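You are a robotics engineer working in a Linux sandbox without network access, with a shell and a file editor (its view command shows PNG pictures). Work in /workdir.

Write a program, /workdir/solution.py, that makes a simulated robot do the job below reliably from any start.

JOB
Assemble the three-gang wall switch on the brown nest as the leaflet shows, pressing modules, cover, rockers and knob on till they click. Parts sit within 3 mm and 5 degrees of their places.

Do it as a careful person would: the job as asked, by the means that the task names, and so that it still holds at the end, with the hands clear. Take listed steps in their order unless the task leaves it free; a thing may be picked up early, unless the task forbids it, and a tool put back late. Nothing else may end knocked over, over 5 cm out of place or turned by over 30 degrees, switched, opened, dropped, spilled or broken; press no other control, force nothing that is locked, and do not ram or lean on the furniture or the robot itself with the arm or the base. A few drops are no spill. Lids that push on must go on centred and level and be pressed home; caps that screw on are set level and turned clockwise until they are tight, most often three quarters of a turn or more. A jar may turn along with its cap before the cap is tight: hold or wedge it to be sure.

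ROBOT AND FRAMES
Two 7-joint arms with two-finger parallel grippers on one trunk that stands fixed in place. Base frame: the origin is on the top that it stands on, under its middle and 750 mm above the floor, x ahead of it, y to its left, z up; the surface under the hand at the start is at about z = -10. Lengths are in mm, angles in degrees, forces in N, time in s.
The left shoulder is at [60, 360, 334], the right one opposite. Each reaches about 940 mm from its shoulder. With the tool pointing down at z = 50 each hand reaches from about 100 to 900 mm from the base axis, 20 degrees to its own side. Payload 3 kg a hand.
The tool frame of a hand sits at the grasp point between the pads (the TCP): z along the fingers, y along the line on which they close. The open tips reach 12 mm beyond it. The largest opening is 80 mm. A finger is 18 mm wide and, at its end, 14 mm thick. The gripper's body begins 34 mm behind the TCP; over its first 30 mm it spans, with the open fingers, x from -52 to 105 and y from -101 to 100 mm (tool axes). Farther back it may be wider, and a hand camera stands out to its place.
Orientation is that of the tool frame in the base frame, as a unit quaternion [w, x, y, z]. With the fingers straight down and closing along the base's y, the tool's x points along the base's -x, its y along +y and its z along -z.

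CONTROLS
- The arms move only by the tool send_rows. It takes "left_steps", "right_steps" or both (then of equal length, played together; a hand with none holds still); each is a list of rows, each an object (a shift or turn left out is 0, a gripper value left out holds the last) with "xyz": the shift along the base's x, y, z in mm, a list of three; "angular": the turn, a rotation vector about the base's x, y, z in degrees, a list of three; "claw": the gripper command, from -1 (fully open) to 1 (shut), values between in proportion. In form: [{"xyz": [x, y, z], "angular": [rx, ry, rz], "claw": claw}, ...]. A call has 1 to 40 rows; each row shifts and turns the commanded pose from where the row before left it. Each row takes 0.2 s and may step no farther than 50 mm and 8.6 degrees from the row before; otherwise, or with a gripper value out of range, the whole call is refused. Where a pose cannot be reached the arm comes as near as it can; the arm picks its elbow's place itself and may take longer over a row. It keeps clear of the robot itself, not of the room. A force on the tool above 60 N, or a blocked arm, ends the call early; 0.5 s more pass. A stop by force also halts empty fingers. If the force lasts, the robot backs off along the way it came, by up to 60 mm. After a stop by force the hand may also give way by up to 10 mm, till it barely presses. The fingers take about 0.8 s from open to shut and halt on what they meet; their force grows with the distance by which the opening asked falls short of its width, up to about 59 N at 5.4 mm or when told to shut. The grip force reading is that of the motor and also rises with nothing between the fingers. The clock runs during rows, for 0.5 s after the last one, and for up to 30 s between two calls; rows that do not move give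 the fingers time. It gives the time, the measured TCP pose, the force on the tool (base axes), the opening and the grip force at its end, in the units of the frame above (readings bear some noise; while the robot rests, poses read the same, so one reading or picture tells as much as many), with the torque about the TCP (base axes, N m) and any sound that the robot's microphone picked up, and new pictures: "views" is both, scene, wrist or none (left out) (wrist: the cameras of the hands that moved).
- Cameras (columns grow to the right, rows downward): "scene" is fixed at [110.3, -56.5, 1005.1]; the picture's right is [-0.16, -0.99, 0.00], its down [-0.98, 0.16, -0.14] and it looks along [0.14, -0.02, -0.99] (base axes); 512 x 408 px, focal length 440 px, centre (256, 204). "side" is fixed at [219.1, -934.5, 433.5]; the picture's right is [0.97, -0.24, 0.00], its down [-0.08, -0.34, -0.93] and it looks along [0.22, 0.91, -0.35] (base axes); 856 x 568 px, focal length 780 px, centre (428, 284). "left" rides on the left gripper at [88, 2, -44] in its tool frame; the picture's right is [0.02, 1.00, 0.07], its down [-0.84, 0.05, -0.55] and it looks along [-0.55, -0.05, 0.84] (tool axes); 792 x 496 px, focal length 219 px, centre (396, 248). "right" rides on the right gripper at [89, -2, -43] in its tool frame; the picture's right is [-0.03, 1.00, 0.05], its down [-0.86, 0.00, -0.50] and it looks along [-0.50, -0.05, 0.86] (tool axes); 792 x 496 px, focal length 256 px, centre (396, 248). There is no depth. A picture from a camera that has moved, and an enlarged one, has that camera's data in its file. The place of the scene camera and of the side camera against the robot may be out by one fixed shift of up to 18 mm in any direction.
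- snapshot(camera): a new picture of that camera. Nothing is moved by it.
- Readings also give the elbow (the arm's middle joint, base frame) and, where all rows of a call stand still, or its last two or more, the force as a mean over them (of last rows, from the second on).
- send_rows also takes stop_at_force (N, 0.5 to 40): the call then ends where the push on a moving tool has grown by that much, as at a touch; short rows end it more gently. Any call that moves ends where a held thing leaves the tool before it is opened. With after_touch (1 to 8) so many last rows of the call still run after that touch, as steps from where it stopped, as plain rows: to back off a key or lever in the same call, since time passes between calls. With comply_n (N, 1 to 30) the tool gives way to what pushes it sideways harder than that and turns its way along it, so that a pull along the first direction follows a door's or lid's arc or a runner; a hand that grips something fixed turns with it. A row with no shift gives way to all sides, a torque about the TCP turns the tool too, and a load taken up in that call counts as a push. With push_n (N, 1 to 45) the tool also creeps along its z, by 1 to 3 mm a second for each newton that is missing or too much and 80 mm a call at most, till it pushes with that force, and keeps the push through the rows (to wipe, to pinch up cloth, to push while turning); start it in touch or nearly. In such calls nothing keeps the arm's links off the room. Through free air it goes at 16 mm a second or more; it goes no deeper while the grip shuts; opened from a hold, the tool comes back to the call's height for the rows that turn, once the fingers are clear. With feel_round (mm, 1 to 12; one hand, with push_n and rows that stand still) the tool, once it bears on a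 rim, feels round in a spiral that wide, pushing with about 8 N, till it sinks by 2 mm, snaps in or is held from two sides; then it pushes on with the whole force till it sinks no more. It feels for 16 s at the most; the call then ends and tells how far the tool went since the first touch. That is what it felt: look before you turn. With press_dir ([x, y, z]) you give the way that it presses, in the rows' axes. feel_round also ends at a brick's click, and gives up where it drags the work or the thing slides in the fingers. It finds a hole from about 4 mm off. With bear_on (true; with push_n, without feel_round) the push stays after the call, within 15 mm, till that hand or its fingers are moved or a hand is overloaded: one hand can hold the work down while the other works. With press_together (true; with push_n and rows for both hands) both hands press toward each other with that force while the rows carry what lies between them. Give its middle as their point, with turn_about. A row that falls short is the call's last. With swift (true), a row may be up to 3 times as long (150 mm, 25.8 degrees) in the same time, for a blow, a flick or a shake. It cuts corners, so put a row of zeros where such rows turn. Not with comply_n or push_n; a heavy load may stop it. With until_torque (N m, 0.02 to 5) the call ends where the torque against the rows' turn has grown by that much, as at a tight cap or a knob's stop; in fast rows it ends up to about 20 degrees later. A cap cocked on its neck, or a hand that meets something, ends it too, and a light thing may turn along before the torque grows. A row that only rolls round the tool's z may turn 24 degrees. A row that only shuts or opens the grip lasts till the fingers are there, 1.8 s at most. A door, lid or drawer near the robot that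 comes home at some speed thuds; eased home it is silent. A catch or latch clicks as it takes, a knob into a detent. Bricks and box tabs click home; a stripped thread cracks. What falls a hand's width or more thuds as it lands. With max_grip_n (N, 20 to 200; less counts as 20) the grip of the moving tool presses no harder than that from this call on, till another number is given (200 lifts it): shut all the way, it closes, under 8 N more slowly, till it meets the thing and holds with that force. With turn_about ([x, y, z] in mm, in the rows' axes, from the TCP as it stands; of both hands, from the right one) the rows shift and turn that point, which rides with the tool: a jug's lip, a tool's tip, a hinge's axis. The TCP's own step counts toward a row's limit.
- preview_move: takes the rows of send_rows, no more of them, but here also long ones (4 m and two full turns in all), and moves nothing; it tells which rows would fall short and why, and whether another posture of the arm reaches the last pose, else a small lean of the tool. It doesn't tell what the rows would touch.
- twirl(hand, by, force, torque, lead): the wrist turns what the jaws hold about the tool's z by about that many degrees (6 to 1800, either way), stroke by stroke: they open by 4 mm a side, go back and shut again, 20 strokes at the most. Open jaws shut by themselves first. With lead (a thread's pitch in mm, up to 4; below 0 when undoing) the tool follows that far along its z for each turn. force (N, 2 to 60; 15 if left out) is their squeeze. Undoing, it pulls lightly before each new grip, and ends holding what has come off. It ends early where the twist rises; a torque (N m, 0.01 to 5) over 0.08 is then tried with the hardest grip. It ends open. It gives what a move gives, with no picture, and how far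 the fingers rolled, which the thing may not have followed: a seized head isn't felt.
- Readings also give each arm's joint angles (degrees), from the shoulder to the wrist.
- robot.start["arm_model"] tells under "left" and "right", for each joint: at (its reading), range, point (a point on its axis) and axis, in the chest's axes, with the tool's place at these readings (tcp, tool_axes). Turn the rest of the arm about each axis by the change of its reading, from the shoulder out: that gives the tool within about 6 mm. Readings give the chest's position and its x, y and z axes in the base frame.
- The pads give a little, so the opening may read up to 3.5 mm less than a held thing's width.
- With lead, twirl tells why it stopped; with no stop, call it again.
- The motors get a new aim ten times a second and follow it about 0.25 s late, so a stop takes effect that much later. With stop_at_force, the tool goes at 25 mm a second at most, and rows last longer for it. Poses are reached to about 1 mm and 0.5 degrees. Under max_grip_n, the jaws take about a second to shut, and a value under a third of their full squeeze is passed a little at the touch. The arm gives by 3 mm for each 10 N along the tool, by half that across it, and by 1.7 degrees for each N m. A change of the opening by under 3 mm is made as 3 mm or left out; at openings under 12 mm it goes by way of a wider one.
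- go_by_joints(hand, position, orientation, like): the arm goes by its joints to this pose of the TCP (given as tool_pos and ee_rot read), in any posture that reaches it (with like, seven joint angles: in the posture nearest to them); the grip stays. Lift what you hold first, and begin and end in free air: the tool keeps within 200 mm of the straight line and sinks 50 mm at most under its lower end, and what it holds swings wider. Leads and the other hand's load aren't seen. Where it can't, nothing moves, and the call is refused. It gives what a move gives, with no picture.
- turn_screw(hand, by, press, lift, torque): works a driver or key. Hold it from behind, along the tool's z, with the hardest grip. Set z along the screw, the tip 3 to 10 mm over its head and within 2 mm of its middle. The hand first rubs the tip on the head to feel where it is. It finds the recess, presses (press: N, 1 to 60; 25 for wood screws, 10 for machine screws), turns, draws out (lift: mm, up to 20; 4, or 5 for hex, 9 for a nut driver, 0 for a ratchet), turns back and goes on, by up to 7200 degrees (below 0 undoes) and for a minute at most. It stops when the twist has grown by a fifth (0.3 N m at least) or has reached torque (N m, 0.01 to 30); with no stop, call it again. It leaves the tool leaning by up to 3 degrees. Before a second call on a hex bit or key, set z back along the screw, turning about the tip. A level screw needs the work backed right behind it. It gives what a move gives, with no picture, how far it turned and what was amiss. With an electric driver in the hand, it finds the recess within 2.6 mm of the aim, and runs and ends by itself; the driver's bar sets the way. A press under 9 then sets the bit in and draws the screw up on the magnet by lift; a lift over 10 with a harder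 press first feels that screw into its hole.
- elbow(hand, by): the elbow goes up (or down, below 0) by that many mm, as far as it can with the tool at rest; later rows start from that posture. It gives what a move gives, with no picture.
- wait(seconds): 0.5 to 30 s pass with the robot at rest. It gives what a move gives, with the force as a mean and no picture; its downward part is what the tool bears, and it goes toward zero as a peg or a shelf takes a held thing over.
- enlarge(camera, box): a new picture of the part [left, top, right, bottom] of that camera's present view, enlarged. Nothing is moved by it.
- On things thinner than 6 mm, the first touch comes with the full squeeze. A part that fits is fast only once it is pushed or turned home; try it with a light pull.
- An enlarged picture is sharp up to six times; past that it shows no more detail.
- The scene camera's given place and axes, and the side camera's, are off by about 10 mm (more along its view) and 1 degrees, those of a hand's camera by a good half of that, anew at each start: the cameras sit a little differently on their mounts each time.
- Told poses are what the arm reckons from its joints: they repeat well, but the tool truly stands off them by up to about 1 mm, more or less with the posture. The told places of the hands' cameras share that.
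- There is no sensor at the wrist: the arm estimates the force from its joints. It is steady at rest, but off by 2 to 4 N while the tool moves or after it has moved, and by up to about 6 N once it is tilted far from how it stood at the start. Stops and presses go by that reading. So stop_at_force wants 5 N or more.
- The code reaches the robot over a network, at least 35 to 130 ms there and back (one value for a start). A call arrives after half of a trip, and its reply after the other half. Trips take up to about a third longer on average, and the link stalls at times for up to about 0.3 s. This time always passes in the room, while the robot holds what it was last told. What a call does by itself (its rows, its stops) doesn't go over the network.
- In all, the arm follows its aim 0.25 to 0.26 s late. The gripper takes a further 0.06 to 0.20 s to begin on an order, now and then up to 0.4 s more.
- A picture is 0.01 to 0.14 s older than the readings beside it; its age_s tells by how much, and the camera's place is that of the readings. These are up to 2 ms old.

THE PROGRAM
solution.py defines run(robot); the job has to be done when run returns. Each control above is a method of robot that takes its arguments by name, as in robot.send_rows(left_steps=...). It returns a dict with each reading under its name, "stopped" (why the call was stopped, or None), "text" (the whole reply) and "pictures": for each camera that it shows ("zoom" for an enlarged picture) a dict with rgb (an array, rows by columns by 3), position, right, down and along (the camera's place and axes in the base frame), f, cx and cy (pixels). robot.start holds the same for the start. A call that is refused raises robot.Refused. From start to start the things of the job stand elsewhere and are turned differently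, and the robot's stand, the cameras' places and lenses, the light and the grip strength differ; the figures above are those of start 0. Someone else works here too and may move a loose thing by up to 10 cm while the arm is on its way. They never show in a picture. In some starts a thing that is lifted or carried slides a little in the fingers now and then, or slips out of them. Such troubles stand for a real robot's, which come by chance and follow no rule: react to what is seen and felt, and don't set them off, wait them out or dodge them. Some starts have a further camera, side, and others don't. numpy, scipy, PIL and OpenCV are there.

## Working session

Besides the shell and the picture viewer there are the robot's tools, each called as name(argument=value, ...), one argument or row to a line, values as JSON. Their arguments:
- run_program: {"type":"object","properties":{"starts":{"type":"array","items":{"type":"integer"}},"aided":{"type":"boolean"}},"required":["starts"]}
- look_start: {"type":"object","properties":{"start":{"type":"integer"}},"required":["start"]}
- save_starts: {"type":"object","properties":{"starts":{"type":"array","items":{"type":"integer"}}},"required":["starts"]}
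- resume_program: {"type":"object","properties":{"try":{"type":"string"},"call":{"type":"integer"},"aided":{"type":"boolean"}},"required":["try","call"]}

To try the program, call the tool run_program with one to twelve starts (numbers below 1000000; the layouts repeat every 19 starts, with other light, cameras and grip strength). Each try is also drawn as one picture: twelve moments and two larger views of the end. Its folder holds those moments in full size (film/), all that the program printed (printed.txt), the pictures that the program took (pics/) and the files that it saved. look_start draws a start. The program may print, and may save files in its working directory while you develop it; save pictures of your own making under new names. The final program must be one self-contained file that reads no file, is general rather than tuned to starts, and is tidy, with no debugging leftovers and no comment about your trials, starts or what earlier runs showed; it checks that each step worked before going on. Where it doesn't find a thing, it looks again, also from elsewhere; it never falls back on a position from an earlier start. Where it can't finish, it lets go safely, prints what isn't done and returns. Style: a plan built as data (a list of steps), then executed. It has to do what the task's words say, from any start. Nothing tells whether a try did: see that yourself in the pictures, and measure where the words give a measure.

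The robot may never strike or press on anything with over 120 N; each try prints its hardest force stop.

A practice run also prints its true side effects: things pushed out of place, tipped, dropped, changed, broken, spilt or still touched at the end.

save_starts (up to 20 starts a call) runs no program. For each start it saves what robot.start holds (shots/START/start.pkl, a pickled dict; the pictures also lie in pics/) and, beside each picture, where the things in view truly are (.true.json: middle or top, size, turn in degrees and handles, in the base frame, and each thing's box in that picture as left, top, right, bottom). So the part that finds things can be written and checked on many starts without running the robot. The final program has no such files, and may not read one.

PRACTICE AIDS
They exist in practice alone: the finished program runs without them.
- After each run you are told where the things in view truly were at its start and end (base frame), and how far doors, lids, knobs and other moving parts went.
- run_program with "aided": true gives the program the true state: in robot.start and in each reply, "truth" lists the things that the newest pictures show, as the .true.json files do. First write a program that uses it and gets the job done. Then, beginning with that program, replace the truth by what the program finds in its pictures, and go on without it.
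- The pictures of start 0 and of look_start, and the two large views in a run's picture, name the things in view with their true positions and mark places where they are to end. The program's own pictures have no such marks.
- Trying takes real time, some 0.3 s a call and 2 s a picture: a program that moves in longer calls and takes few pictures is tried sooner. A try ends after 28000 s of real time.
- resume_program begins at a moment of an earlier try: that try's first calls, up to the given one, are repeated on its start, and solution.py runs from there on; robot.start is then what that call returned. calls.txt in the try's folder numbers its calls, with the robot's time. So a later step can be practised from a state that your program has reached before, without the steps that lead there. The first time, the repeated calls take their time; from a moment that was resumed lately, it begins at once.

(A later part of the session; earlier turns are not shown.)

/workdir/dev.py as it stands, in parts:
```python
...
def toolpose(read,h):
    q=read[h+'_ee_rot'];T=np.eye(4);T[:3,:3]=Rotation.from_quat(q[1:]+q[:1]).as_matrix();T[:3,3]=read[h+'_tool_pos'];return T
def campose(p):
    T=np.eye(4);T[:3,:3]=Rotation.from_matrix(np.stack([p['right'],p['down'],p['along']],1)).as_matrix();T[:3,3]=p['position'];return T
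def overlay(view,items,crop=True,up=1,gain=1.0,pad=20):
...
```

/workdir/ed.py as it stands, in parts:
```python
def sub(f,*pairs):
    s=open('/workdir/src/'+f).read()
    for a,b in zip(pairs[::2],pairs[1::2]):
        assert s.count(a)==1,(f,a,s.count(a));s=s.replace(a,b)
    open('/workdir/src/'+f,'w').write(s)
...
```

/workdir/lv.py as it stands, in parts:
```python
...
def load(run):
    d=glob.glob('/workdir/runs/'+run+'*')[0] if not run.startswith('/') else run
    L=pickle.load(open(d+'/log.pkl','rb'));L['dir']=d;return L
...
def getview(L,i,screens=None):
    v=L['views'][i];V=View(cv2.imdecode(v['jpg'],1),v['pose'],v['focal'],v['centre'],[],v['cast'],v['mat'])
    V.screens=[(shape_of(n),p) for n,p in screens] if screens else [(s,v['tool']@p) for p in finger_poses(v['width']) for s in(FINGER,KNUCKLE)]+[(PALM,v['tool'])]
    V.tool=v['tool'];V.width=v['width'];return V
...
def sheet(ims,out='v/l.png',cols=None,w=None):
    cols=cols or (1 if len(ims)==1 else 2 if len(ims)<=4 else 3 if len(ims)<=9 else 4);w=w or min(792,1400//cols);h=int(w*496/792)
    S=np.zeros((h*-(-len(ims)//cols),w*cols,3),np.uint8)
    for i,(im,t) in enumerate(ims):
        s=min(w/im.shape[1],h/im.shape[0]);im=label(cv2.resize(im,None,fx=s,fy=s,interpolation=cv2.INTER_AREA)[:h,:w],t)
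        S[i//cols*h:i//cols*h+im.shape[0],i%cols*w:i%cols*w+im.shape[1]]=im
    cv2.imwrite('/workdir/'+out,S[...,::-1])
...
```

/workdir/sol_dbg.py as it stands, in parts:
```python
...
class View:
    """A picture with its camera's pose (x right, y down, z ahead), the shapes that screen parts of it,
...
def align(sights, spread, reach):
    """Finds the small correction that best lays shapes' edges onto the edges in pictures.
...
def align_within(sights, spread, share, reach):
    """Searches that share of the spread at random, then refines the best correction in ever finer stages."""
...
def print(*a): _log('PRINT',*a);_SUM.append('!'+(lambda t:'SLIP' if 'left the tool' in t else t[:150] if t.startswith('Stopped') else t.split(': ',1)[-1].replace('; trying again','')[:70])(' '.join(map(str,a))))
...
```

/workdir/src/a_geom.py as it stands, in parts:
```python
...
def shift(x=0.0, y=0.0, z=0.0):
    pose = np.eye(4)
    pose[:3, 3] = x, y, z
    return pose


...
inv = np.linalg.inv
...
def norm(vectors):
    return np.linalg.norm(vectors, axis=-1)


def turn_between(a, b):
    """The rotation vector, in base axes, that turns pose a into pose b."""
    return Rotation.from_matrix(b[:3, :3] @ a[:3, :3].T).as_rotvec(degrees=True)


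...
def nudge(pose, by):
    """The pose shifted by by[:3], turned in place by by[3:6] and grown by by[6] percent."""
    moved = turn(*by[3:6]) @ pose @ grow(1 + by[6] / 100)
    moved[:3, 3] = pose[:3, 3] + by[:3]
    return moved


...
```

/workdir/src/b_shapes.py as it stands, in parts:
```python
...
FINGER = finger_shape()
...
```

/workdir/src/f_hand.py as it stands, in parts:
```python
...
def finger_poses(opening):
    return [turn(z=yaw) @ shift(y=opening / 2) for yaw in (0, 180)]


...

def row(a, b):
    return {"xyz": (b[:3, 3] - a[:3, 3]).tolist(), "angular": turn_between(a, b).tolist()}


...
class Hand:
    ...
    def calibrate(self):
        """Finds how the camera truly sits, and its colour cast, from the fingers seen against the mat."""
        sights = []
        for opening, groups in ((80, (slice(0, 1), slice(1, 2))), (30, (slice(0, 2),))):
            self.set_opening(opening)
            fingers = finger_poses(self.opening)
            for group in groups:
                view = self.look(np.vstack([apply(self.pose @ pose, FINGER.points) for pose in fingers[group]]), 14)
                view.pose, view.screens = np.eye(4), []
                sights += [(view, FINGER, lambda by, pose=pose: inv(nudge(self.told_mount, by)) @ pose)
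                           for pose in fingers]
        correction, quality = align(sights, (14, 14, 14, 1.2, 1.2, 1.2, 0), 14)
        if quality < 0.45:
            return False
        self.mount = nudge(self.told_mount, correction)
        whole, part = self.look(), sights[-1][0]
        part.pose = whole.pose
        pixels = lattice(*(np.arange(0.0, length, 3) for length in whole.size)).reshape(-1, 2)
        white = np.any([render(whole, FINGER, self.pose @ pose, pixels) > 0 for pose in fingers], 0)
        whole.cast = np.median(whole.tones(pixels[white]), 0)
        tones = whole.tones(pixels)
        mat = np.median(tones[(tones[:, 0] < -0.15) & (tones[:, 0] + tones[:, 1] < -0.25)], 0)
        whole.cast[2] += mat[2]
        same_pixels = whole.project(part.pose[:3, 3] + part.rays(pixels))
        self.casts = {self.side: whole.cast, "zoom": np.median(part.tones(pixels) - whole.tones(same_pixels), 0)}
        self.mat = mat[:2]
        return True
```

```bash
cd /workdir && sed -n 78,97p src/b_shapes.py && cat > t20.py <<'E'
from lv import *
import json
from PIL import Image
st=pickle.load(open('shots/342002/start.pkl','rb'))
told=inv(toolpose(st,'right'))@campose(st['pictures']['right'])
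print(told)
d='runs/076_start342002/pics/'
def V(n):
    j=json.load(open(d+'%03d_zoom.json'%n));return View(np.array(Image.open(d+'%03d_zoom.png'%n).convert('RGB')),np.eye(4),j['f'],(j['cx']-.5,j['cy']-.5))
ims=[];ALL=[]
for tr in ((11,12,15),(18,19,22),(25,26,29)):
    sights=[]
    for n,w in zip(tr,(80,80,30)):
        v=V(n);sights+=[(v,FINGER,lambda by,pose=pose:inv(nudge(told,by))@pose) for pose in finger_poses(w)]
    c,q=align(sights,(14,14,14,1.2,1.2,1.2,0),14);print(c,q);ALL+=sights
    for k in (0,2,4): ims.append((overlay(sights[k][0],[(FINGER,s[2](c)) for s in sights[k:k+2]],gain=2),'q%.2f'%q))
print(align(ALL,(14,14,14,1.2,1.2,1.2,0),14))
sheet(ims)
E
python3 t20.py; grep -h "FINGER" runs/*/debug.txt | awk '{print $(NF-8),$0}' | grep -o "FINGER q.*" | sort | uniq | awk 'NR<=14'; grep -h "FINGER" runs/*/debug.txt | wc -l
```

```text
def cover_shape():
    body = Convex(block(86, 86, 0, 9.35, 4.3) + outline(82.7, 82.7, 11, 4), "tan")
    return Shape([body], [Convex(block(69.15, WINDOW, 3.9, 11)), Convex(block(80.6, 80.6, 0, 3.9, 3))], 2.5)


def box(*spans):
    return Convex(lattice(*spans).reshape(-1, 3))


def skin(spans, spacing=16):
    """Points all over the faces of a box."""
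    points = lattice(*(np.linspace(low, high, int((high - low) / spacing) + 2) for low, high in spans))
    outer = np.ones(points.shape[:3], bool)
    outer[1:-1, 1:-1, 1:-1] = False
    return points[outer]


FINGER = finger_shape()
KNUCKLE = Shape([box((-11, 11), (2, 27), (-37, -24))])
[[ -0.06  -0.86  -0.51  89.7 ]
 [  1.    -0.09   0.04   2.1 ]
 [ -0.08  -0.5    0.86 -41.5 ]
 [  0.     0.     0.     1.  ]]
[-2.42 -1.69  1.35 -0.09 -0.2  -0.03  0.  ] 0.06818622810875258
[ 5.24  9.67 -3.65  0.13  0.57  0.23  0.  ] 0.1369542651220653
[ 5.82 10.46 -3.87  0.7   0.4   0.38  0.  ] 0.16301437343688058
(array([ 4.29,  9.59, -6.18, -0.  ,  1.97,  0.24,  0.  ]), np.float64(0.13857636962079078))
FINGER q0.48 [ 0.7  0.6 -4.6  0.6 -0.1  0.2  0. ]
FINGER q0.48 [ 0.7  0.6 -4.7  0.6 -0.1  0.2  0. ]
FINGER q0.48 [ 0.7  0.6 -4.7  0.6 -0.1  0.3  0. ]
FINGER q0.49 [ 0.7  0.6 -4.7  0.6 -0.1  0.3  0. ]
FINGER q0.50 [  8.5   2.4 -10.6  -0.3   0.1  -0.    0. ]
FINGER q0.50 [  8.5   2.6 -10.8  -0.4   0.1  -0.1   0. ]
FINGER q0.50 [ 2.1  0.9 -9.3 -0.4  0.6 -0.1  0. ]
FINGER q0.51 [  8.5   2.7 -10.8  -0.3   0.1  -0.1   0. ]
FINGER q0.52 [ 1.6  0.6 -8.3 -0.6  0.4  0.1  0. ]
FINGER q0.53 [ 5.5  1.4 -5.8  0.2  0.2  0.3  0. ]
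FINGER q0.53 [ 5.6  1.4 -5.8  0.2  0.2  0.3  0. ]
FINGER q0.53 [ 5.6  1.4 -5.8  0.3  0.2  0.3  0. ]
FINGER q0.53 [-1.1 -5.8  3.1  0.3 -0.5  0.5  0. ]
FINGER q0.53 [-2.4  0.5  9.4 -0.9  0.1  0.6  0. ]
200
```

View /workdir/v/l.png

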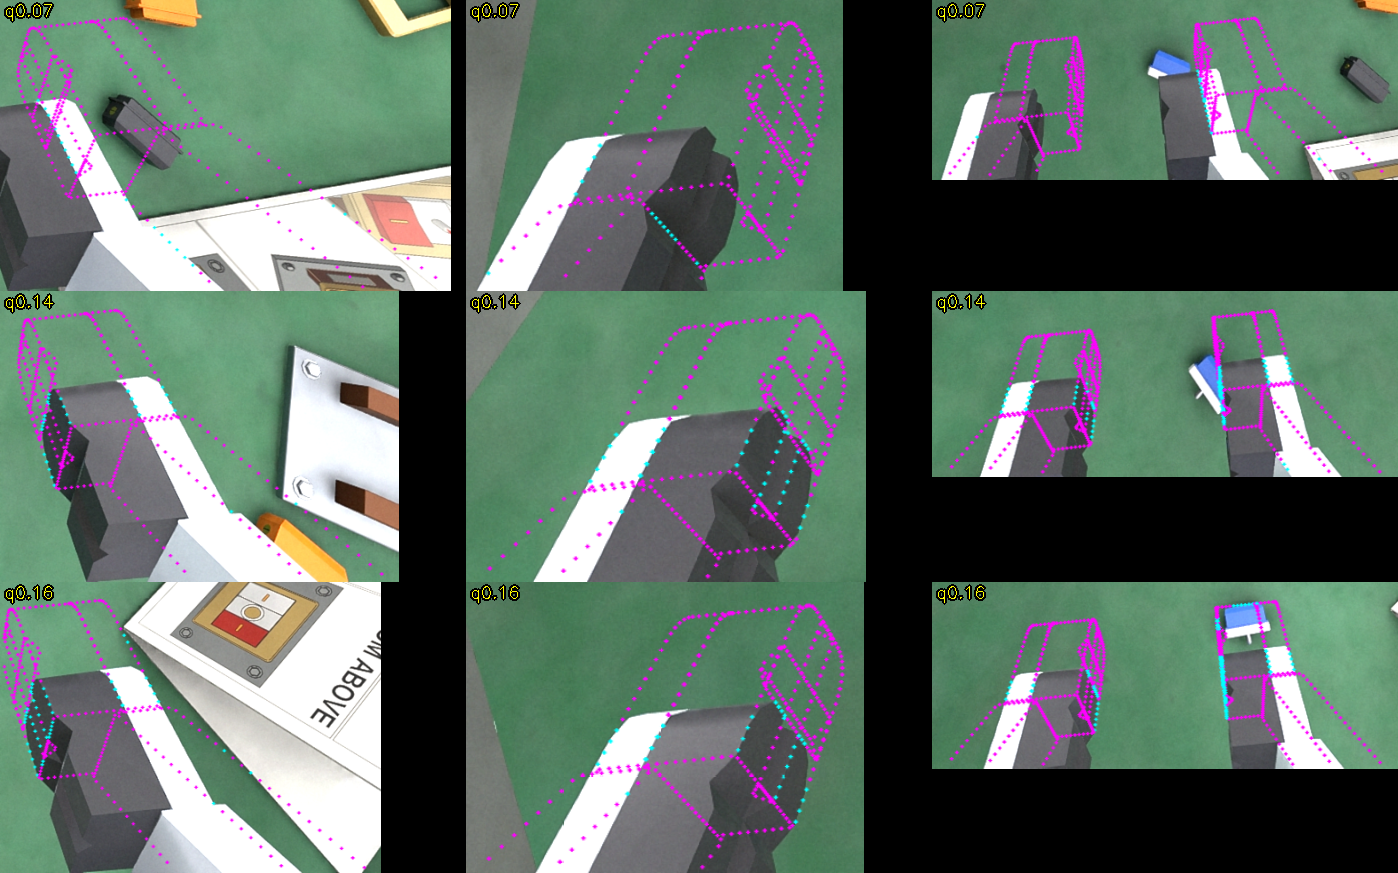

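```bash
cd /workdir && cat >> t20.py <<'E'
for sp,re in ((20,20),(25,25),(25,35),(30,40)):
    for k in (0,6,12):
        t=time.time();c,q=align(ALL[k:k+6],(sp,sp,sp,1.2,1.2,1.2,0),re);print(sp,re,c,'%.2f'%q,'%.1fs'%(time.time()-t))
E
python3 t20.py | tail -12; python3 - <<'E'
import glob,re,numpy as np
np.set_printoptions(precision=1,suppress=True)
D={}
for f in glob.glob('/workdir/runs/*/debug.txt'):
    s=f.split('start')[1].split('/')[0].split('_')[0]
    L=re.findall(r'FINGER q([\d.]+) \[(.*?)\]',open(f).read())
    for i,(q,c) in enumerate(L): D[s,i]=[float(q)]+[float(x) for x in c.split()]
A=np.array(list(D.values()));print(len(A),A.mean(0),A.std(0),np.abs(A).max(0),np.sort(np.linalg.norm(A[:,1:4],axis=1))[-10:],[k for k in D if k[1]>1])
E
grep -n "def nudge" -A8 src/a_geom.py
```

```text
20 20 [ 4.84  9.42 -4.6  -0.18  1.03  0.22  0.  ] 0.14 0.4s
20 20 [ 4.85  9.56 -4.55 -0.05  1.06  0.25  0.  ] 0.13 0.4s
20 20 [ 5.81 10.55 -3.87  0.72  0.4   0.42  0.  ] 0.16 0.4s
25 25 [ 4.83  9.42 -4.63 -0.18  1.06  0.22  0.  ] 0.14 0.4s
25 25 [ 4.76  9.51 -4.84 -0.17  1.12  0.28  0.  ] 0.13 0.4s
25 25 [ 5.83 10.34 -3.72  0.51  0.35  0.39  0.  ] 0.16 0.4s
25 35 [-1.9  10.76 -3.18  0.47  0.03  0.9   0.  ] 0.07 0.5s
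25 35 [ 5.54 10.57 -7.96  0.64 -0.07  0.6   0.  ] 0.06 0.5s
25 35 [ 3.98  7.84 -6.9   0.27 -0.24 -0.    0.  ] 0.06 0.5s
30 40 [ 4.86  9.4  -4.47 -0.25  1.02  0.24  0.  ] 0.14 0.5s
30 40 [ 4.97  9.6  -4.3  -0.01  0.9   0.26  0.  ] 0.14 0.5s
30 40 [ 5.71  9.9  -3.95  0.09  0.53  0.32  0.  ] 0.16 0.5s
86 [ 0.6 -0.4  0.1  0.3  0.   0.2  0.   0. ] [0.  4.6 3.1 5.6 0.4 0.3 0.3 0. ] [ 0.7 12.1  9.3 14.9  1.2  1.   0.8  0. ] [11.9 11.9 12.1 12.6 13.1 13.6 13.8 14.1 14.6 16.6] []
71:def nudge(pose, by):
72-    """The pose shifted by by[:3], turned in place by by[3:6] and grown by by[6] percent."""
73-    moved = turn(*by[3:6]) @ pose @ grow(1 + by[6] / 100)
74-    moved[:3, 3] = pose[:3, 3] + by[:3]
75-    return moved
76-
77-
78-def heading(vector):
79-    return np.degrees(np.arctan2(vector[1], vector[0]))
```

```bash
cd /workdir && sed -i '/^for sp,re in/,$d' t20.py && cp t20.py t21.py && cat >> t21.py <<'E'
R=[]
for g in itertools.product((-20,-10,0,10,20),(-10,0,10),(-20,-10,0,10,20)):
    g=np.array([*g,0,0,0,0.])
    S=[(v,s,lambda by,f=f:f(by+g)) for v,s,f in ALL[:6]]
    c,q=align_within(S,np.array((8,8,8,1.2,1.2,1.2,0.)),1,10);R.append((q,c+g,g))
R.sort(key=lambda r:-r[0])
for r in R[:12]: print('%.2f'%r[0],r[1],r[2][:3])
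c=R[0][1];sheet([(overlay(ALL[k][0],[(FINGER,s[2](c)) for s in ALL[k:k+2]],gain=2),'') for k in (0,2,4)])
E
python3 t21.py | tail -12
```

```text
0.67 [5.44 9.71 7.32 0.43 0.29 0.13 0.  ] [10. 10. 10.]
0.67 [5.43 9.71 7.29 0.43 0.3  0.13 0.  ] [ 0. 10. 10.]
0.67 [5.46 9.7  7.34 0.42 0.27 0.12 0.  ] [20. 10. 10.]
0.67 [5.42 9.71 7.24 0.43 0.33 0.13 0.  ] [10. 10.  0.]
0.66 [5.41 9.72 7.22 0.43 0.35 0.13 0.  ] [ 0. 10.  0.]
0.66 [5.44 9.7  7.29 0.42 0.3  0.12 0.  ] [ 0.  0. 10.]
0.66 [5.42 9.69 7.24 0.43 0.33 0.12 0.  ] [10.  0.  0.]
0.66 [5.43 9.7  7.26 0.43 0.32 0.12 0.  ] [20. 10.  0.]
0.66 [5.42 9.71 7.26 0.43 0.32 0.13 0.  ] [-10.  10.  10.]
0.66 [5.45 9.69 7.32 0.42 0.28 0.12 0.  ] [10.  0. 10.]
0.58 [5.54 9.64 7.66 0.25 0.14 0.15 0.  ] [ 0.  0. 20.]
0.51 [5.38 9.59 7.24 0.41 0.34 0.07 0.  ] [20.  0.  0.]
```

View /workdir/v/l.png

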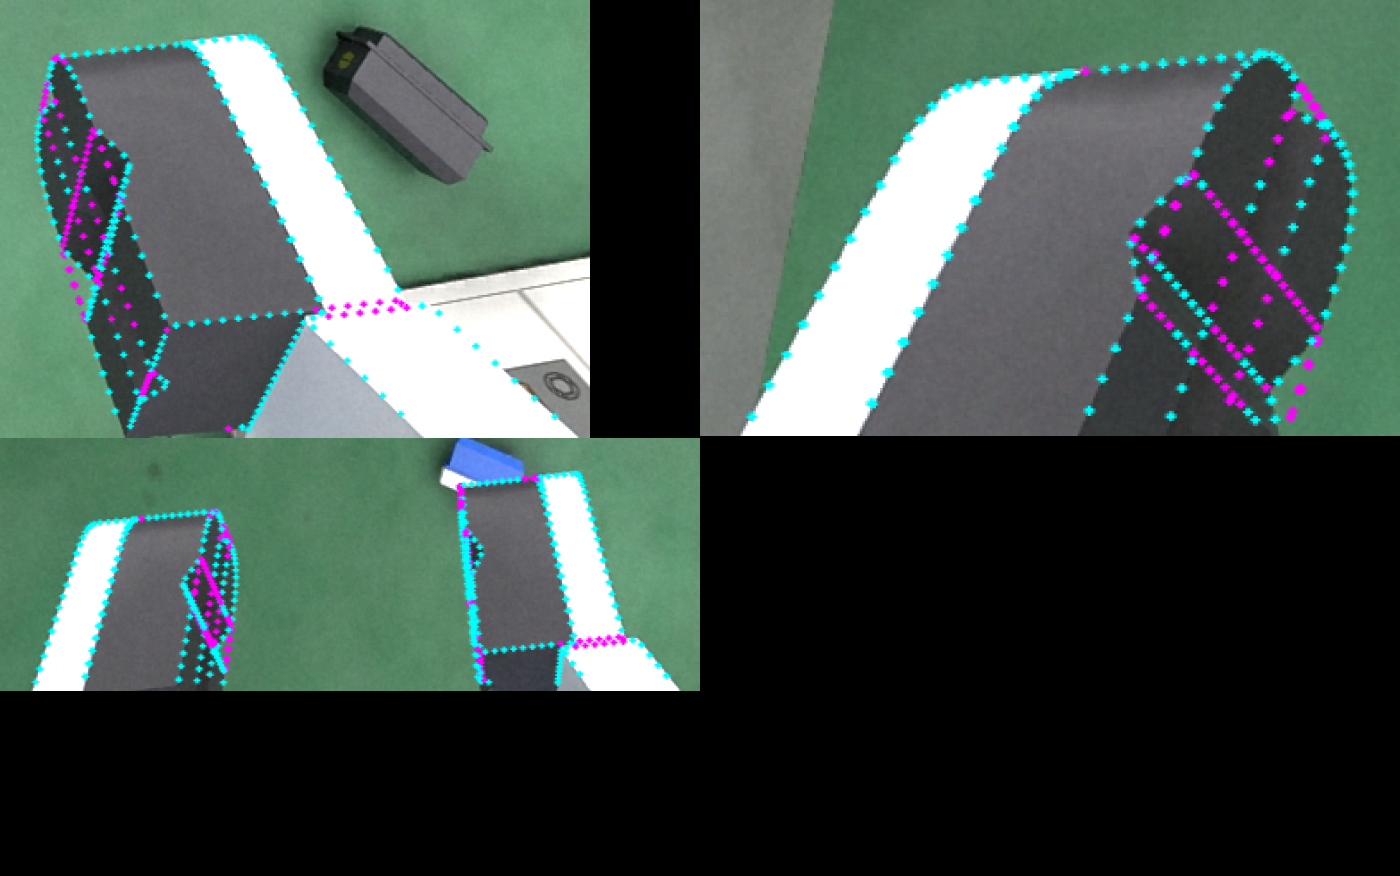

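```bash
cd /workdir && cat ed.py && grep -n "def best_of" -A8 src/*.py && python3 - <<'E'
from ed import *
sub('f_hand.py','''        sights = []
        for opening, groups in ((80, (slice(0, 1), slice(1, 2))), (30, (slice(0, 2),))):
''','''        sights = []
        for opening, groups in ((80, (slice(0, 1), slice(1, 2))), (30, (slice(0, 2),))):
''',
'''                sights += [(view, FINGER, lambda by, pose=pose: inv(nudge(self.told_mount, by)) @ pose)
                           for pose in fingers]
        correction, quality = align(sights, (14, 14, 14, 1.2, 1.2, 1.2, 0), 14)
        if quality < 0.45:
            return False
        self.mount = nudge(self.told_mount, correction)
''','''                sights += [(view, pose) for pose in fingers]
        guesses = [shift(*offset) @ self.told_mount for offset in itertools.product((-10, 0, 10), repeat=3)]
        mount, quality = max((fit_mount(sights, guess, 10) for guess in guesses), key=lambda fit: fit[1])
        if quality < 0.38:
            return False
        self.mount, _ = fit_mount(sights, mount, 2)
''',
'''def row(a, b):
''','''def fit_mount(sights, mount, reach):
    """The camera's pose on the tool, near the given one, that fits these pairs of a view and a finger's pose."""
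    value, quality = align([(view, FINGER, lambda by, pose=pose: inv(nudge(mount, by)) @ pose)
                            for view, pose in sights], (8, 8, 8, 1.2, 1.2, 1.2, 0), reach)
    return nudge(mount, value), quality


def row(a, b):
''')
E
cat > t22.py <<'E'
from lv import *
seen=set();part=int(sys.argv[1])
for d in sorted(glob.glob('/workdir/runs/*/log.pkl'))[::-1]:
    s=d.split('start')[1].split('/')[0].split('_')[0]
    if s in seen: continue
    try: L=load(d[:-8])
    except Exception: continue
    F=[f for f in L['fits'] if f['name']=='FINGER']
    if len(F)<2: continue
    seen.add(s)
    if len(seen)%2!=part: continue
    for f in F[:2]:
        ids=range(f['view']-2,f['view']+1);v0=L['views'][ids[0]];told=inv(v0['tool'])@v0['pose'];S=[]
        for i in ids:
            v=getview(L,i);v.pose=np.eye(4);v.screens=[];S+=[(v,p) for p in finger_poses(v.width)]
        old=S[-1][1]@inv(f['pose']);t=time.time()
        R=[fit_mount(S,shift(*o)@told,10) for o in itertools.product((-10,0,10),repeat=3)]
        m,q=max(R,key=lambda r:r[1]);m2,q2=fit_mount(S,m,2)
        good=sum(norm((r[0]-m)[:3,3])<1.5 for r in R);bad=max([r[1] for r in R if norm((r[0]-m)[:3,3])>2.5]+[0])
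        print(s,v0['side'][0],'q old%.2f new%.2f ref%.2f'%(f['q'],q,q2),'good',good,'bad%.2f'%bad,'d %.2f %.2f | %.2f %.2f'%(norm((m-old)[:3,3]),norm(turn_between(m,old)),norm((m2-old)[:3,3]),norm(turn_between(m2,old))),'%.0fs'%(time.time()-t),flush=True)
E
export OMP_NUM_THREADS=1; (timeout 560 python3 t22.py 0 > o0.txt 2>&1 &  timeout 560 python3 t22.py 1 > o1.txt 2>&1; wait); cat o0.txt o1.txt
```

```text
def sub(f,*pairs):
    s=open('/workdir/src/'+f).read()
    for a,b in zip(pairs[::2],pairs[1::2]):
        assert s.count(a)==1,(f,a,s.count(a));s=s.replace(a,b)
    open('/workdir/src/'+f,'w').write(s)
def between(f,a,b,new):
    s=open('/workdir/src/'+f).read();assert s.count(a)==1,(a,s.count(a));i=s.index(a);j=s.index(b,i+1) if b else len(s)
    open('/workdir/src/'+f,'w').write(s[:i]+new+s[j:])
src/i_scout.py:68:def best_of(fits):
src/i_scout.py-69-    return max(fits, key=lambda fit: fit[0], default=(0, None))
src/i_scout.py-70-
src/i_scout.py-71-
src/i_scout.py-72-def better(plain, other):
src/i_scout.py-73-    """Of two fits, the plainer one unless the other matches clearly better."""
src/i_scout.py-74-    return other if other[0] > max(1.15 * plain[0], SURE + 0.06) else plain
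src/i_scout.py-75-
src/i_scout.py-76-
95010 l q old0.60 new0.60 ref0.60 good 13 bad0.18 d 0.01 0.01 | 0.02 0.02 11s
95010 r q old0.55 new0.55 ref0.55 good 12 bad0.15 d 0.01 0.00 | 0.01 0.00 11s
68 l q old0.57 new0.57 ref0.57 good 15 bad0.19 d 0.01 0.01 | 0.01 0.01 11s
68 r q old0.61 new0.61 ref0.61 good 14 bad0.21 d 0.01 0.00 | 0.01 0.00 10s
58 l q old0.50 new0.50 ref0.50 good 11 bad0.16 d 0.01 0.01 | 0.04 0.02 10s
58 r q old0.60 new0.60 ref0.60 good 16 bad0.30 d 0.02 0.01 | 0.01 0.00 10s
72 l q old0.53 new0.53 ref0.53 good 13 bad0.21 d 0.00 0.00 | 0.03 0.02 11s
72 r q old0.63 new0.63 ref0.63 good 12 bad0.21 d 0.01 0.01 | 0.02 0.01 10s
63 l q old0.55 new0.55 ref0.55 good 12 bad0.15 d 0.03 0.01 | 0.01 0.01 11s
63 r q old0.56 new0.56 ref0.56 good 14 bad0.14 d 0.01 0.00 | 0.02 0.01 11s
61 l q old0.54 new0.54 ref0.54 good 12 bad0.20 d 0.01 0.00 | 0.00 0.00 11s
61 r q old0.57 new0.57 ref0.57 good 14 bad0.14 d 0.01 0.00 | 0.01 0.00 11s
57 l q old0.60 new0.60 ref0.60 good 11 bad0.11 d 0.01 0.00 | 0.02 0.01 11s
57 r q old0.52 new0.52 ref0.52 good 14 bad0.19 d 0.02 0.01 | 0.03 0.01 11s
14 l q old0.67 new0.67 ref0.67 good 11 bad0.15 d 0.01 0.01 | 0.01 0.01 11s
14 r q old0.48 new0.48 ref0.48 good 13 bad0.18 d 0.02 0.01 | 0.02 0.01 12s
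9 l q old0.58 new0.58 ref0.58 good 14 bad0.22 d 0.01 0.01 | 0.01 0.01 12s
9 r q old0.61 new0.61 ref0.60 good 14 bad0.19 d 0.02 0.01 | 0.02 0.01 12s
52 l q old0.64 new0.64 ref0.64 good 13 bad0.26 d 0.01 0.01 | 0.01 0.01 12s
52 r q old0.56 new0.56 ref0.56 good 10 bad0.23 d 0.01 0.01 | 0.01 0.01 12s
21 l q old0.56 new0.57 ref0.56 good 15 bad0.15 d 0.00 0.00 | 0.01 0.01 12s
21 r q old0.59 new0.59 ref0.59 good 14 bad0.13 d 0.01 0.01 | 0.01 0.00 12s
46 l q old0.56 new0.56 ref0.56 good 19 bad0.10 d 0.01 0.01 | 0.01 0.00 13s
46 r q old0.64 new0.64 ref0.64 good 18 bad0.11 d 0.01 0.01 | 0.01 0.00 12s
40 l q old0.57 new0.57 ref0.57 good 14 bad0.17 d 0.01 0.01 | 0.01 0.01 12s
40 r q old0.68 new0.68 ref0.68 good 12 bad0.29 d 0.01 0.00 | 0.02 0.01 12s
26 l q old0.61 new0.61 ref0.61 good 15 bad0.19 d 0.01 0.00 | 0.02 0.01 11s
26 r q old0.57 new0.57 ref0.57 good 14 bad0.23 d 0.01 0.01 | 0.01 0.01 10s
18 l q old0.54 new0.54 ref0.54 good 11 bad0.16 d 0.02 0.01 | 0.03 0.02 10s
18 r q old0.65 new0.65 ref0.65 good 9 bad0.34 d 0.01 0.01 | 0.02 0.01 10s
11 l q old0.59 new0.59 ref0.59 good 9 bad0.23 d 0.00 0.00 | 0.00 0.00 10s
11 r q old0.57 new0.57 ref0.57 good 13 bad0.12 d 0.01 0.01 | 0.02 0.01 10s
15 l q old0.54 new0.54 ref0.54 good 10 bad0.16 d 0.01 0.00 | 0.02 0.01 10s
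15 r q old0.58 new0.58 ref0.58 good 12 bad0.17 d 0.01 0.01 | 0.00 0.00 10s
13 l q old0.55 new0.55 ref0.55 good 14 bad0.10 d 0.01 0.01 | 0.02 0.01 10s
13 r q old0.58 new0.58 ref0.58 good 12 bad0.20 d 0.00 0.00 | 0.01 0.00 10s
8 l q old0.68 new0.68 ref0.68 good 10 bad0.11 d 0.01 0.01 | 0.01 0.01 10s
8 r q old0.67 new0.67 ref0.67 good 14 bad0.27 d 0.02 0.01 | 0.01 0.01 9s
4 l q old0.56 new0.56 ref0.56 good 12 bad0.20 d 0.00 0.00 | 0.02 0.01 10s
4 r q old0.64 new0.64 ref0.64 good 12 bad0.22 d 0.01 0.01 | 0.02 0.01 9s
1 l q old0.62 new0.62 ref0.62 good 14 bad0.22 d 0.01 0.00 | 0.03 0.02 10s
1 r q old0.62 new0.62 ref0.62 good 8 bad0.22 d 0.01 0.00 | 0.03 0.02 9s
57004 l q old0.65 new0.65 ref0.65 good 11 bad0.27 d 0.01 0.00 | 0.01 0.01 10s
57004 r q old0.58 new0.59 ref0.58 good 16 bad0.16 d 0.01 0.00 | 0.01 0.00 11s
67 l q old0.69 new0.69 ref0.69 good 14 bad0.25 d 0.01 0.00 | 0.01 0.01 10s
67 r q old0.50 new0.51 ref0.51 good 9 bad0.18 d 0.01 0.00 | 0.01 0.01 10s
65 l q old0.58 new0.58 ref0.58 good 14 bad0.15 d 0.01 0.00 | 0.00 0.00 10s
65 r q old0.58 new0.58 ref0.58 good 16 bad0.16 d 0.01 0.01 | 0.02 0.01 10s
73 l q old0.59 new0.59 ref0.59 good 12 bad0.24 d 0.01 0.01 | 0.02 0.01 11s
73 r q old0.55 new0.55 ref0.55 good 10 bad0.21 d 0.02 0.01 | 0.02 0.01 11s
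70 l q old0.67 new0.67 ref0.67 good 10 bad0.15 d 0.01 0.00 | 0.01 0.01 11s
70 r q old0.64 new0.64 ref0.64 good 15 bad0.22 d 0.01 0.01 | 0.01 0.00 11s
62 l q old0.66 new0.66 ref0.66 good 13 bad0.32 d 0.01 0.00 | 0.01 0.00 10s
62 r q old0.56 new0.57 ref0.57 good 8 bad0.25 d 0.01 0.00 | 0.02 0.01 11s
60 l q old0.66 new0.66 ref0.66 good 10 bad0.12 d 0.01 0.00 | 0.03 0.02 11s
60 r q old0.60 new0.61 ref0.60 good 14 bad0.11 d 0.01 0.01 | 0.02 0.01 11s
33 l q old0.58 new0.58 ref0.58 good 11 bad0.16 d 0.01 0.01 | 0.01 0.01 11s
33 r q old0.64 new0.64 ref0.64 good 13 bad0.18 d 0.01 0.01 | 0.01 0.00 12s
12 l q old0.54 new0.54 ref0.54 good 10 bad0.19 d 0.00 0.00 | 0.01 0.01 12s
12 r q old0.61 new0.61 ref0.61 good 18 bad0.21 d 0.00 0.00 | 0.02 0.01 12s
7 l q old0.55 new0.55 ref0.55 good 16 bad0.13 d 0.00 0.00 | 0.01 0.00 12s
7 r q old0.64 new0.64 ref0.64 good 10 bad0.16 d 0.03 0.01 | 0.01 0.01 12s
2 l q old0.69 new0.69 ref0.69 good 15 bad0.14 d 0.01 0.00 | 0.01 0.01 12s
2 r q old0.53 new0.53 ref0.53 good 12 bad0.17 d 0.01 0.01 | 0.02 0.01 12s
48 l q old0.54 new0.54 ref0.54 good 12 bad0.15 d 0.01 0.01 | 0.00 0.00 12s
48 r q old0.58 new0.58 ref0.57 good 11 bad0.18 d 0.01 0.01 | 0.01 0.01 12s
45 l q old0.57 new0.57 ref0.57 good 9 bad0.30 d 0.01 0.01 | 0.01 0.00 11s
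45 r q old0.58 new0.58 ref0.58 good 17 bad0.14 d 0.01 0.01 | 0.01 0.00 12s
38 l q old0.69 new0.69 ref0.69 good 12 bad0.21 d 0.02 0.01 | 0.02 0.01 11s
38 r q old0.59 new0.59 ref0.59 good 11 bad0.16 d 0.00 0.00 | 0.01 0.00 11s
22 l q old0.65 new0.65 ref0.65 good 11 bad0.27 d 0.02 0.01 | 0.00 0.00 10s
22 r q old0.57 new0.57 ref0.57 good 14 bad0.11 d 0.01 0.01 | 0.02 0.01 11s
17 l q old0.68 new0.68 ref0.67 good 12 bad0.24 d 0.01 0.01 | 0.02 0.02 11s
17 r q old0.54 new0.54 ref0.54 good 12 bad0.14 d 0.01 0.01 | 0.03 0.01 10s
16 l q old0.55 new0.55 ref0.55 good 13 bad0.18 d 0.00 0.00 | 0.01 0.00 10s
16 r q old0.64 new0.64 ref0.64 good 15 bad0.18 d 0.01 0.01 | 0.00 0.00 11s
6 l q old0.53 new0.53 ref0.53 good 14 bad0.15 d 0.01 0.01 | 0.01 0.01 11s
6 r q old0.55 new0.55 ref0.55 good 17 bad0.20 d 0.01 0.01 | 0.02 0.01 11s
10 l q old0.63 new0.63 ref0.63 good 16 bad0.18 d 0.00 0.00 | 0.01 0.01 10s
10 r q old0.60 new0.60 ref0.60 good 13 bad0.14 d 0.01 0.00 | 0.02 0.01 10s
5 l q old0.59 new0.59 ref0.59 good 13 bad0.12 d 0.01 0.00 | 0.01 0.01 10s
5 r q old0.58 new0.58 ref0.58 good 16 bad0.24 d 0.01 0.01 | 0.02 0.01 10s
3 l q old0.63 new0.63 ref0.63 good 18 bad0.24 d 0.01 0.01 | 0.02 0.01 9s
3 r q old0.66 new0.67 ref0.66 good 15 bad0.21 d 0.01 0.01 | 0.02 0.01 9s
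0 l q old0.56 new0.56 ref0.56 good 12 bad0.15 d 0.01 0.00 | 0.01 0.01 9s
0 r q old0.66 new0.66 ref0.66 good 12 bad0.26 d 0.02 0.01 | 0.03 0.02 9s
```

```bash
cd /workdir && cat runs/076_start361007/printed.txt; python3 - <<'E'
import itertools
L=[l.split() for l in open('/workdir/runs/076_start361007/calls.txt')]
print(len(L),set(tuple(l[3:]) for l in L))
out=[]
for k,g in itertools.groupby(L,key=lambda l:l[3]):
    g=list(g);out.append('%s:%s%s'%(g[0][0],{'send_rows':'R','enlarge':'z','snapshot':'s','go_by_joints':'J','preview_move':'p'}.get(k,k),len(g) if len(g)>1 else ''))
print(' '.join(out))
E
```

```text
heater module: there is no way to carry it; trying again
heater module: there is no way to carry it; trying again
695 {('enlarge',), ('go_by_joints',), ('snapshot',), ('preview_move',), ('send_rows',)}
1:R3 4:z2 6:R 7:z 8:s 9:R 10:z2 12:R 13:z 14:s 15:R2 17:s 18:R 19:s 20:R 21:s 22:J2 24:p 25:R4 29:J2 31:p 32:R 33:z3 36:J 37:p 38:R 39:s 40:z3 43:J4 47:p 48:R 49:z 50:J4 54:p 55:R 56:z 57:J 58:p 59:R 60:s 61:z3 64:J4 68:p 69:R 70:z2 72:J4 76:p 77:R 78:s 79:z13 92:J2 94:p 95:R 96:z 97:J4 101:p 102:R 103:z 104:J4 108:p 109:R 110:z 111:R6 117:J3 120:p 121:R 122:z 123:R2 125:z 126:R14 140:z 141:R 142:J 143:p 144:R2 146:z 147:R6 153:J4 157:p 158:R 159:z 160:R2 162:z 163:R14 177:z 178:J 179:p 180:R19 199:z 200:R 201:J2 203:p 204:R2 206:z 207:R5 212:J4 216:p 217:R 218:z 219:R3 222:J2 224:p 225:R 226:J7 233:p 234:R2 236:z 237:R8 245:J 246:p 247:R7 254:J7 261:p 262:R2 264:J4 268:p 269:R2 271:z 272:R8 280:J 281:p 282:R7 289:J8 297:p 298:R2 300:z 301:R5 306:J12 318:p 319:R 320:z 321:R2 323:z 324:R20 344:z 345:R 346:J4 350:p 351:R19 370:z 371:J6 377:p 378:R2 380:z 381:R8 389:J2 391:p 392:R 393:z 394:R2 396:z 397:R19 416:z 417:J 418:p 419:R19 438:z 439:J 440:p 441:R2 443:z 444:R5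 449:J4 453:p 454:R 455:z 456:R2 458:z 459:R16 475:z 476:R 477:J4 481:p 482:R12 494:z 495:R 496:J4 500:p 501:R 502:z 503:R5 508:J5 513:p 514:R 515:z 516:R2 518:z 519:R2 521:z 522:R2 524:z 525:R6 531:z 532:R 533:J2 535:p 536:R11 547:z 548:R 549:J7 556:p 557:R 558:J5 563:p 564:R2 566:z 567:R5 572:J8 580:p 581:R 582:z 583:R2 585:z 586:R6 592:z 593:R 594:J8 602:p 603:R14 617:z 618:R 619:J4 623:p 624:R2 626:z 627:R6 633:J4 637:p 638:R 639:z 640:R2 642:z 643:R19 662:z 663:J 664:p 665:R22 687:z 688:J6 694:p 695:R
```

```bash
cd /workdir && python3 - <<'E'
from ed import *
sub('f_hand.py','''        mount, quality = max((fit_mount(sights, guess, 10) for guess in guesses), key=lambda fit: fit[1])
        if quality < 0.38:
            return False
        self.mount, _ = fit_mount(sights, mount, 2)
''','''        mount, quality = max((fit_mount(sights, guess) for guess in guesses), key=lambda fit: fit[1])
        if quality < 0.4:
            return False
        self.mount = mount
''','def fit_mount(sights, mount, reach):','def fit_mount(sights, mount):','1.2, 1.2, 1.2, 0), reach)','1.2, 1.2, 1.2, 0), 10)')
E
cat z_snap.py; grep -n "Push" src/*.py; cat > solution.py <<'E'
def run(robot):
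    s=robot.start
    print(s.get('stopped'),s.get('heard'),[(h,s[h+'_tool_pos'],s[h+'_ft_force'],s[h+'_width']) for h in('left','right')])
E
```

```text
def run(robot):
    robot.start['pictures']=robot.snapshot(camera='right')['pictures']
    link=Link(robot);h=Hand(link,'right');out=[]
    call=link.call
    def c(*a,**k):
        r=call(*a,**k);out.append((r['right_tool_pos'][2],r['right_ft_force'][2]));return r
    link.call=c;base=h.pose.copy();base[:3,3]=314.6,-85.5,57
    for opening,aside in((15,0),(30,0),(38,0),(41,0),(50,15)):
        h.rise(22);h.set_opening(opening)
        over=base@shift(y=aside)
        h.move(shift(z=18)@over);h.move(over,pace=8);h.line_up(over,[(0,0,0)],0.4);out.clear()
        h.push_down(38,49);a=np.array([o for o in out if o[1]>5])
        print(opening,aside,len(a),a[[0,-1]].tolist() if len(a) else '','mm per 10 N: %.2f'%(-10*np.polyfit(a[:,1],a[:,0],1)[0]) if len(a)>2 else '')
    h.rise(60)
src/b_shapes.py:125:class Push:
src/b_shapes.py:185:                     (Push(0, 14), Push(90, 0)), drop=6, leans=(28, 40))
src/b_shapes.py:187:    on_switch = (Push(0, 10), Push(90, 0), Push(90, 0, 4.5))
src/b_shapes.py:199:              (Push(0, 54), Push(90, 72)), drop=11, leans=(68, 74)),
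src/b_shapes.py:201:              (Push(0, 52, 14),), drop=0.5, folds=1, levels=(0, STAND_TOP), leeway=(4, 4, 3, 0, 0, 10, 0)),
src/b_shapes.py:203:               (Push(0, 41), Push(90, 11))),    # the pads' edges on its ends cushion the snap
src/b_shapes.py:208:              (Push(0, 0), Push(90, 0)), drop=3, folds=12, leans=(28, 40)),
```

resume_program(
  try="runs/076_start361007",
  call=197,
)

```text
start 361007: the program ran to its end; ended at 230 s after 0 calls; force stops 0; side effects: ms dimmer is still touched; picture: runs/079_start361007/film.png
truly, at the start (base frame, mm): grid frame middle [284.0, 61.0, 13.0], turned -96.0 degrees; light switch module middle [420.0, -28.0, 9.0], turned 10.0 degrees; dimmer module middle [332.0, -298.0, 9.0], turned -157.0 degrees; heater switch module middle [220.0, -386.0, 9.0], turned -112.0 degrees; cover frame middle [416.0, 76.0, 4.0], turned -65.0 degrees; white rocker middle [239.0, -259.0, 3.0], turned -86.0 degrees; red rocker middle [296.0, -445.0, 3.0], turned 115.0 degrees; dimmer knob middle [151.0, -204.0, 5.0], turned 14.0 degrees; switch leaflet middle [615.0, -136.0, 140.0], turned -94.0 degrees; boxed wall switch middle [564.0, -558.0, 91.0], turned -145.0 degrees; boxed wall switch middle [565.0, -559.0, 54.0], turned -148.0 degrees; boxed wall switch middle [566.0, -561.0, 17.0], turned -151.0 degrees
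truly, at the end (base frame, mm): grid frame middle [327.0, -114.0, 34.0], turned -96.0 degrees; light switch module middle [420.0, -28.0, 9.0], turned 10.0 degrees; dimmer module middle [327.0, -114.0, 37.0], turned 84.0 degrees; heater switch module middle [220.0, -386.0, 9.0], turned -112.0 degrees; cover frame middle [416.0, 76.0, 4.0], turned -65.0 degrees; white rocker middle [239.0, -259.0, 3.0], turned -86.0 degrees; red rocker middle [296.0, -445.0, 3.0], turned 115.0 degrees; dimmer knob middle [151.0, -204.0, 5.0], turned 14.0 degrees; switch leaflet middle [615.0, -136.0, 140.0], turned -94.0 degrees
None snap [('left', [249.7, 619.8, 380.5], [-1.0, 0.3, 0.7], 30.2), ('right', [324.8, -114.4, 57.7], [-0.4, -2.2, 25.2], 38.9)]
```

resume_program(
  try="runs/076_start361007",
  call=368,
)

```text
start 361007: the program ran to its end; ended at 484 s after 0 calls; force stops 0; side effects: ms heater is still touched; picture: runs/080_start361007/film.png
truly, at the start (base frame, mm): grid frame middle [284.0, 61.0, 13.0], turned -96.0 degrees; light switch module middle [420.0, -28.0, 9.0], turned 10.0 degrees; dimmer module middle [332.0, -298.0, 9.0], turned -157.0 degrees; heater switch module middle [220.0, -386.0, 9.0], turned -112.0 degrees; cover frame middle [416.0, 76.0, 4.0], turned -65.0 degrees; white rocker middle [239.0, -259.0, 3.0], turned -86.0 degrees; red rocker middle [296.0, -445.0, 3.0], turned 115.0 degrees; dimmer knob middle [151.0, -204.0, 5.0], turned 14.0 degrees; switch leaflet middle [615.0, -136.0, 140.0], turned -94.0 degrees; boxed wall switch middle [564.0, -558.0, 91.0], turned -145.0 degrees; boxed wall switch middle [565.0, -559.0, 54.0], turned -148.0 degrees; boxed wall switch middle [566.0, -561.0, 17.0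], turned -151.0 degrees
truly, at the end (base frame, mm): grid frame middle [327.0, -114.0, 34.0], turned -96.0 degrees; light switch module middle [420.0, -28.0, 9.0], turned 10.0 degrees; dimmer module middle [327.0, -114.0, 37.0], turned 84.0 degrees; heater switch module middle [324.0, -136.0, 32.0], turned -96.0 degrees; cover frame middle [416.0, 76.0, 4.0], turned -65.0 degrees; white rocker middle [239.0, -259.0, 3.0], turned -86.0 degrees; red rocker middle [296.0, -445.0, 3.0], turned 115.0 degrees; dimmer knob middle [151.0, -204.0, 5.0], turned 14.0 degrees; switch leaflet middle [615.0, -136.0, 140.0], turned -94.0 degrees
None snap [('left', [250.0, 620.9, 379.8], [-1.8, -1.8, 0.7], 54.2), ('right', [324.1, -137.1, 56.8], [0.9, -0.6, 13.4], 9.9)]
```

resume_program(
  try="runs/076_start361007",
  call=436,
)

```text
start 361007: the program ran to its end; ended at 572 s after 0 calls; force stops 1, the hardest at 112 N; side effects: ms light is still touched; picture: runs/081_start361007/film.png
truly, at the start (base frame, mm): grid frame middle [284.0, 61.0, 13.0], turned -96.0 degrees; light switch module middle [420.0, -28.0, 9.0], turned 10.0 degrees; dimmer module middle [332.0, -298.0, 9.0], turned -157.0 degrees; heater switch module middle [220.0, -386.0, 9.0], turned -112.0 degrees; cover frame middle [416.0, 76.0, 4.0], turned -65.0 degrees; white rocker middle [239.0, -259.0, 3.0], turned -86.0 degrees; red rocker middle [296.0, -445.0, 3.0], turned 115.0 degrees; dimmer knob middle [151.0, -204.0, 5.0], turned 14.0 degrees; switch leaflet middle [615.0, -136.0, 140.0], turned -94.0 degrees; boxed wall switch middle [564.0, -558.0, 91.0], turned -145.0 degrees; boxed wall switch middle [565.0, -559.0, 54.0], turned -148.0 degrees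; boxed wall switch middle [566.0, -561.0, 17.0], turned -151.0 degrees
truly, at the end (base frame, mm): grid frame middle [326.0, -115.0, 34.0], turned -96.0 degrees; light switch module middle [328.0, -93.0, 32.0], turned 85.0 degrees; dimmer module middle [326.0, -115.0, 37.0], turned 84.0 degrees; heater switch module middle [324.0, -137.0, 32.0], turned -96.0 degrees; cover frame middle [416.0, 76.0, 4.0], turned -65.0 degrees; white rocker middle [239.0, -259.0, 3.0], turned -86.0 degrees; red rocker middle [296.0, -445.0, 3.0], turned 115.0 degrees; dimmer knob middle [151.0, -204.0, 5.0], turned 14.0 degrees; switch leaflet middle [615.0, -136.0, 140.0], turned -94.0 degrees
stopped in row 4 (right hand): the force on the tool passed its limit at 112 N (the readings are from after the stop); the commanded pose is now the measured one snap [('left', [250.1, 620.9, 379.7], [-0.7, -1.1, 0.4], 54.2), ('right', [329.8, -91.7, 57.1], [1.0, 1.4, -0.2], 10.1)]
```

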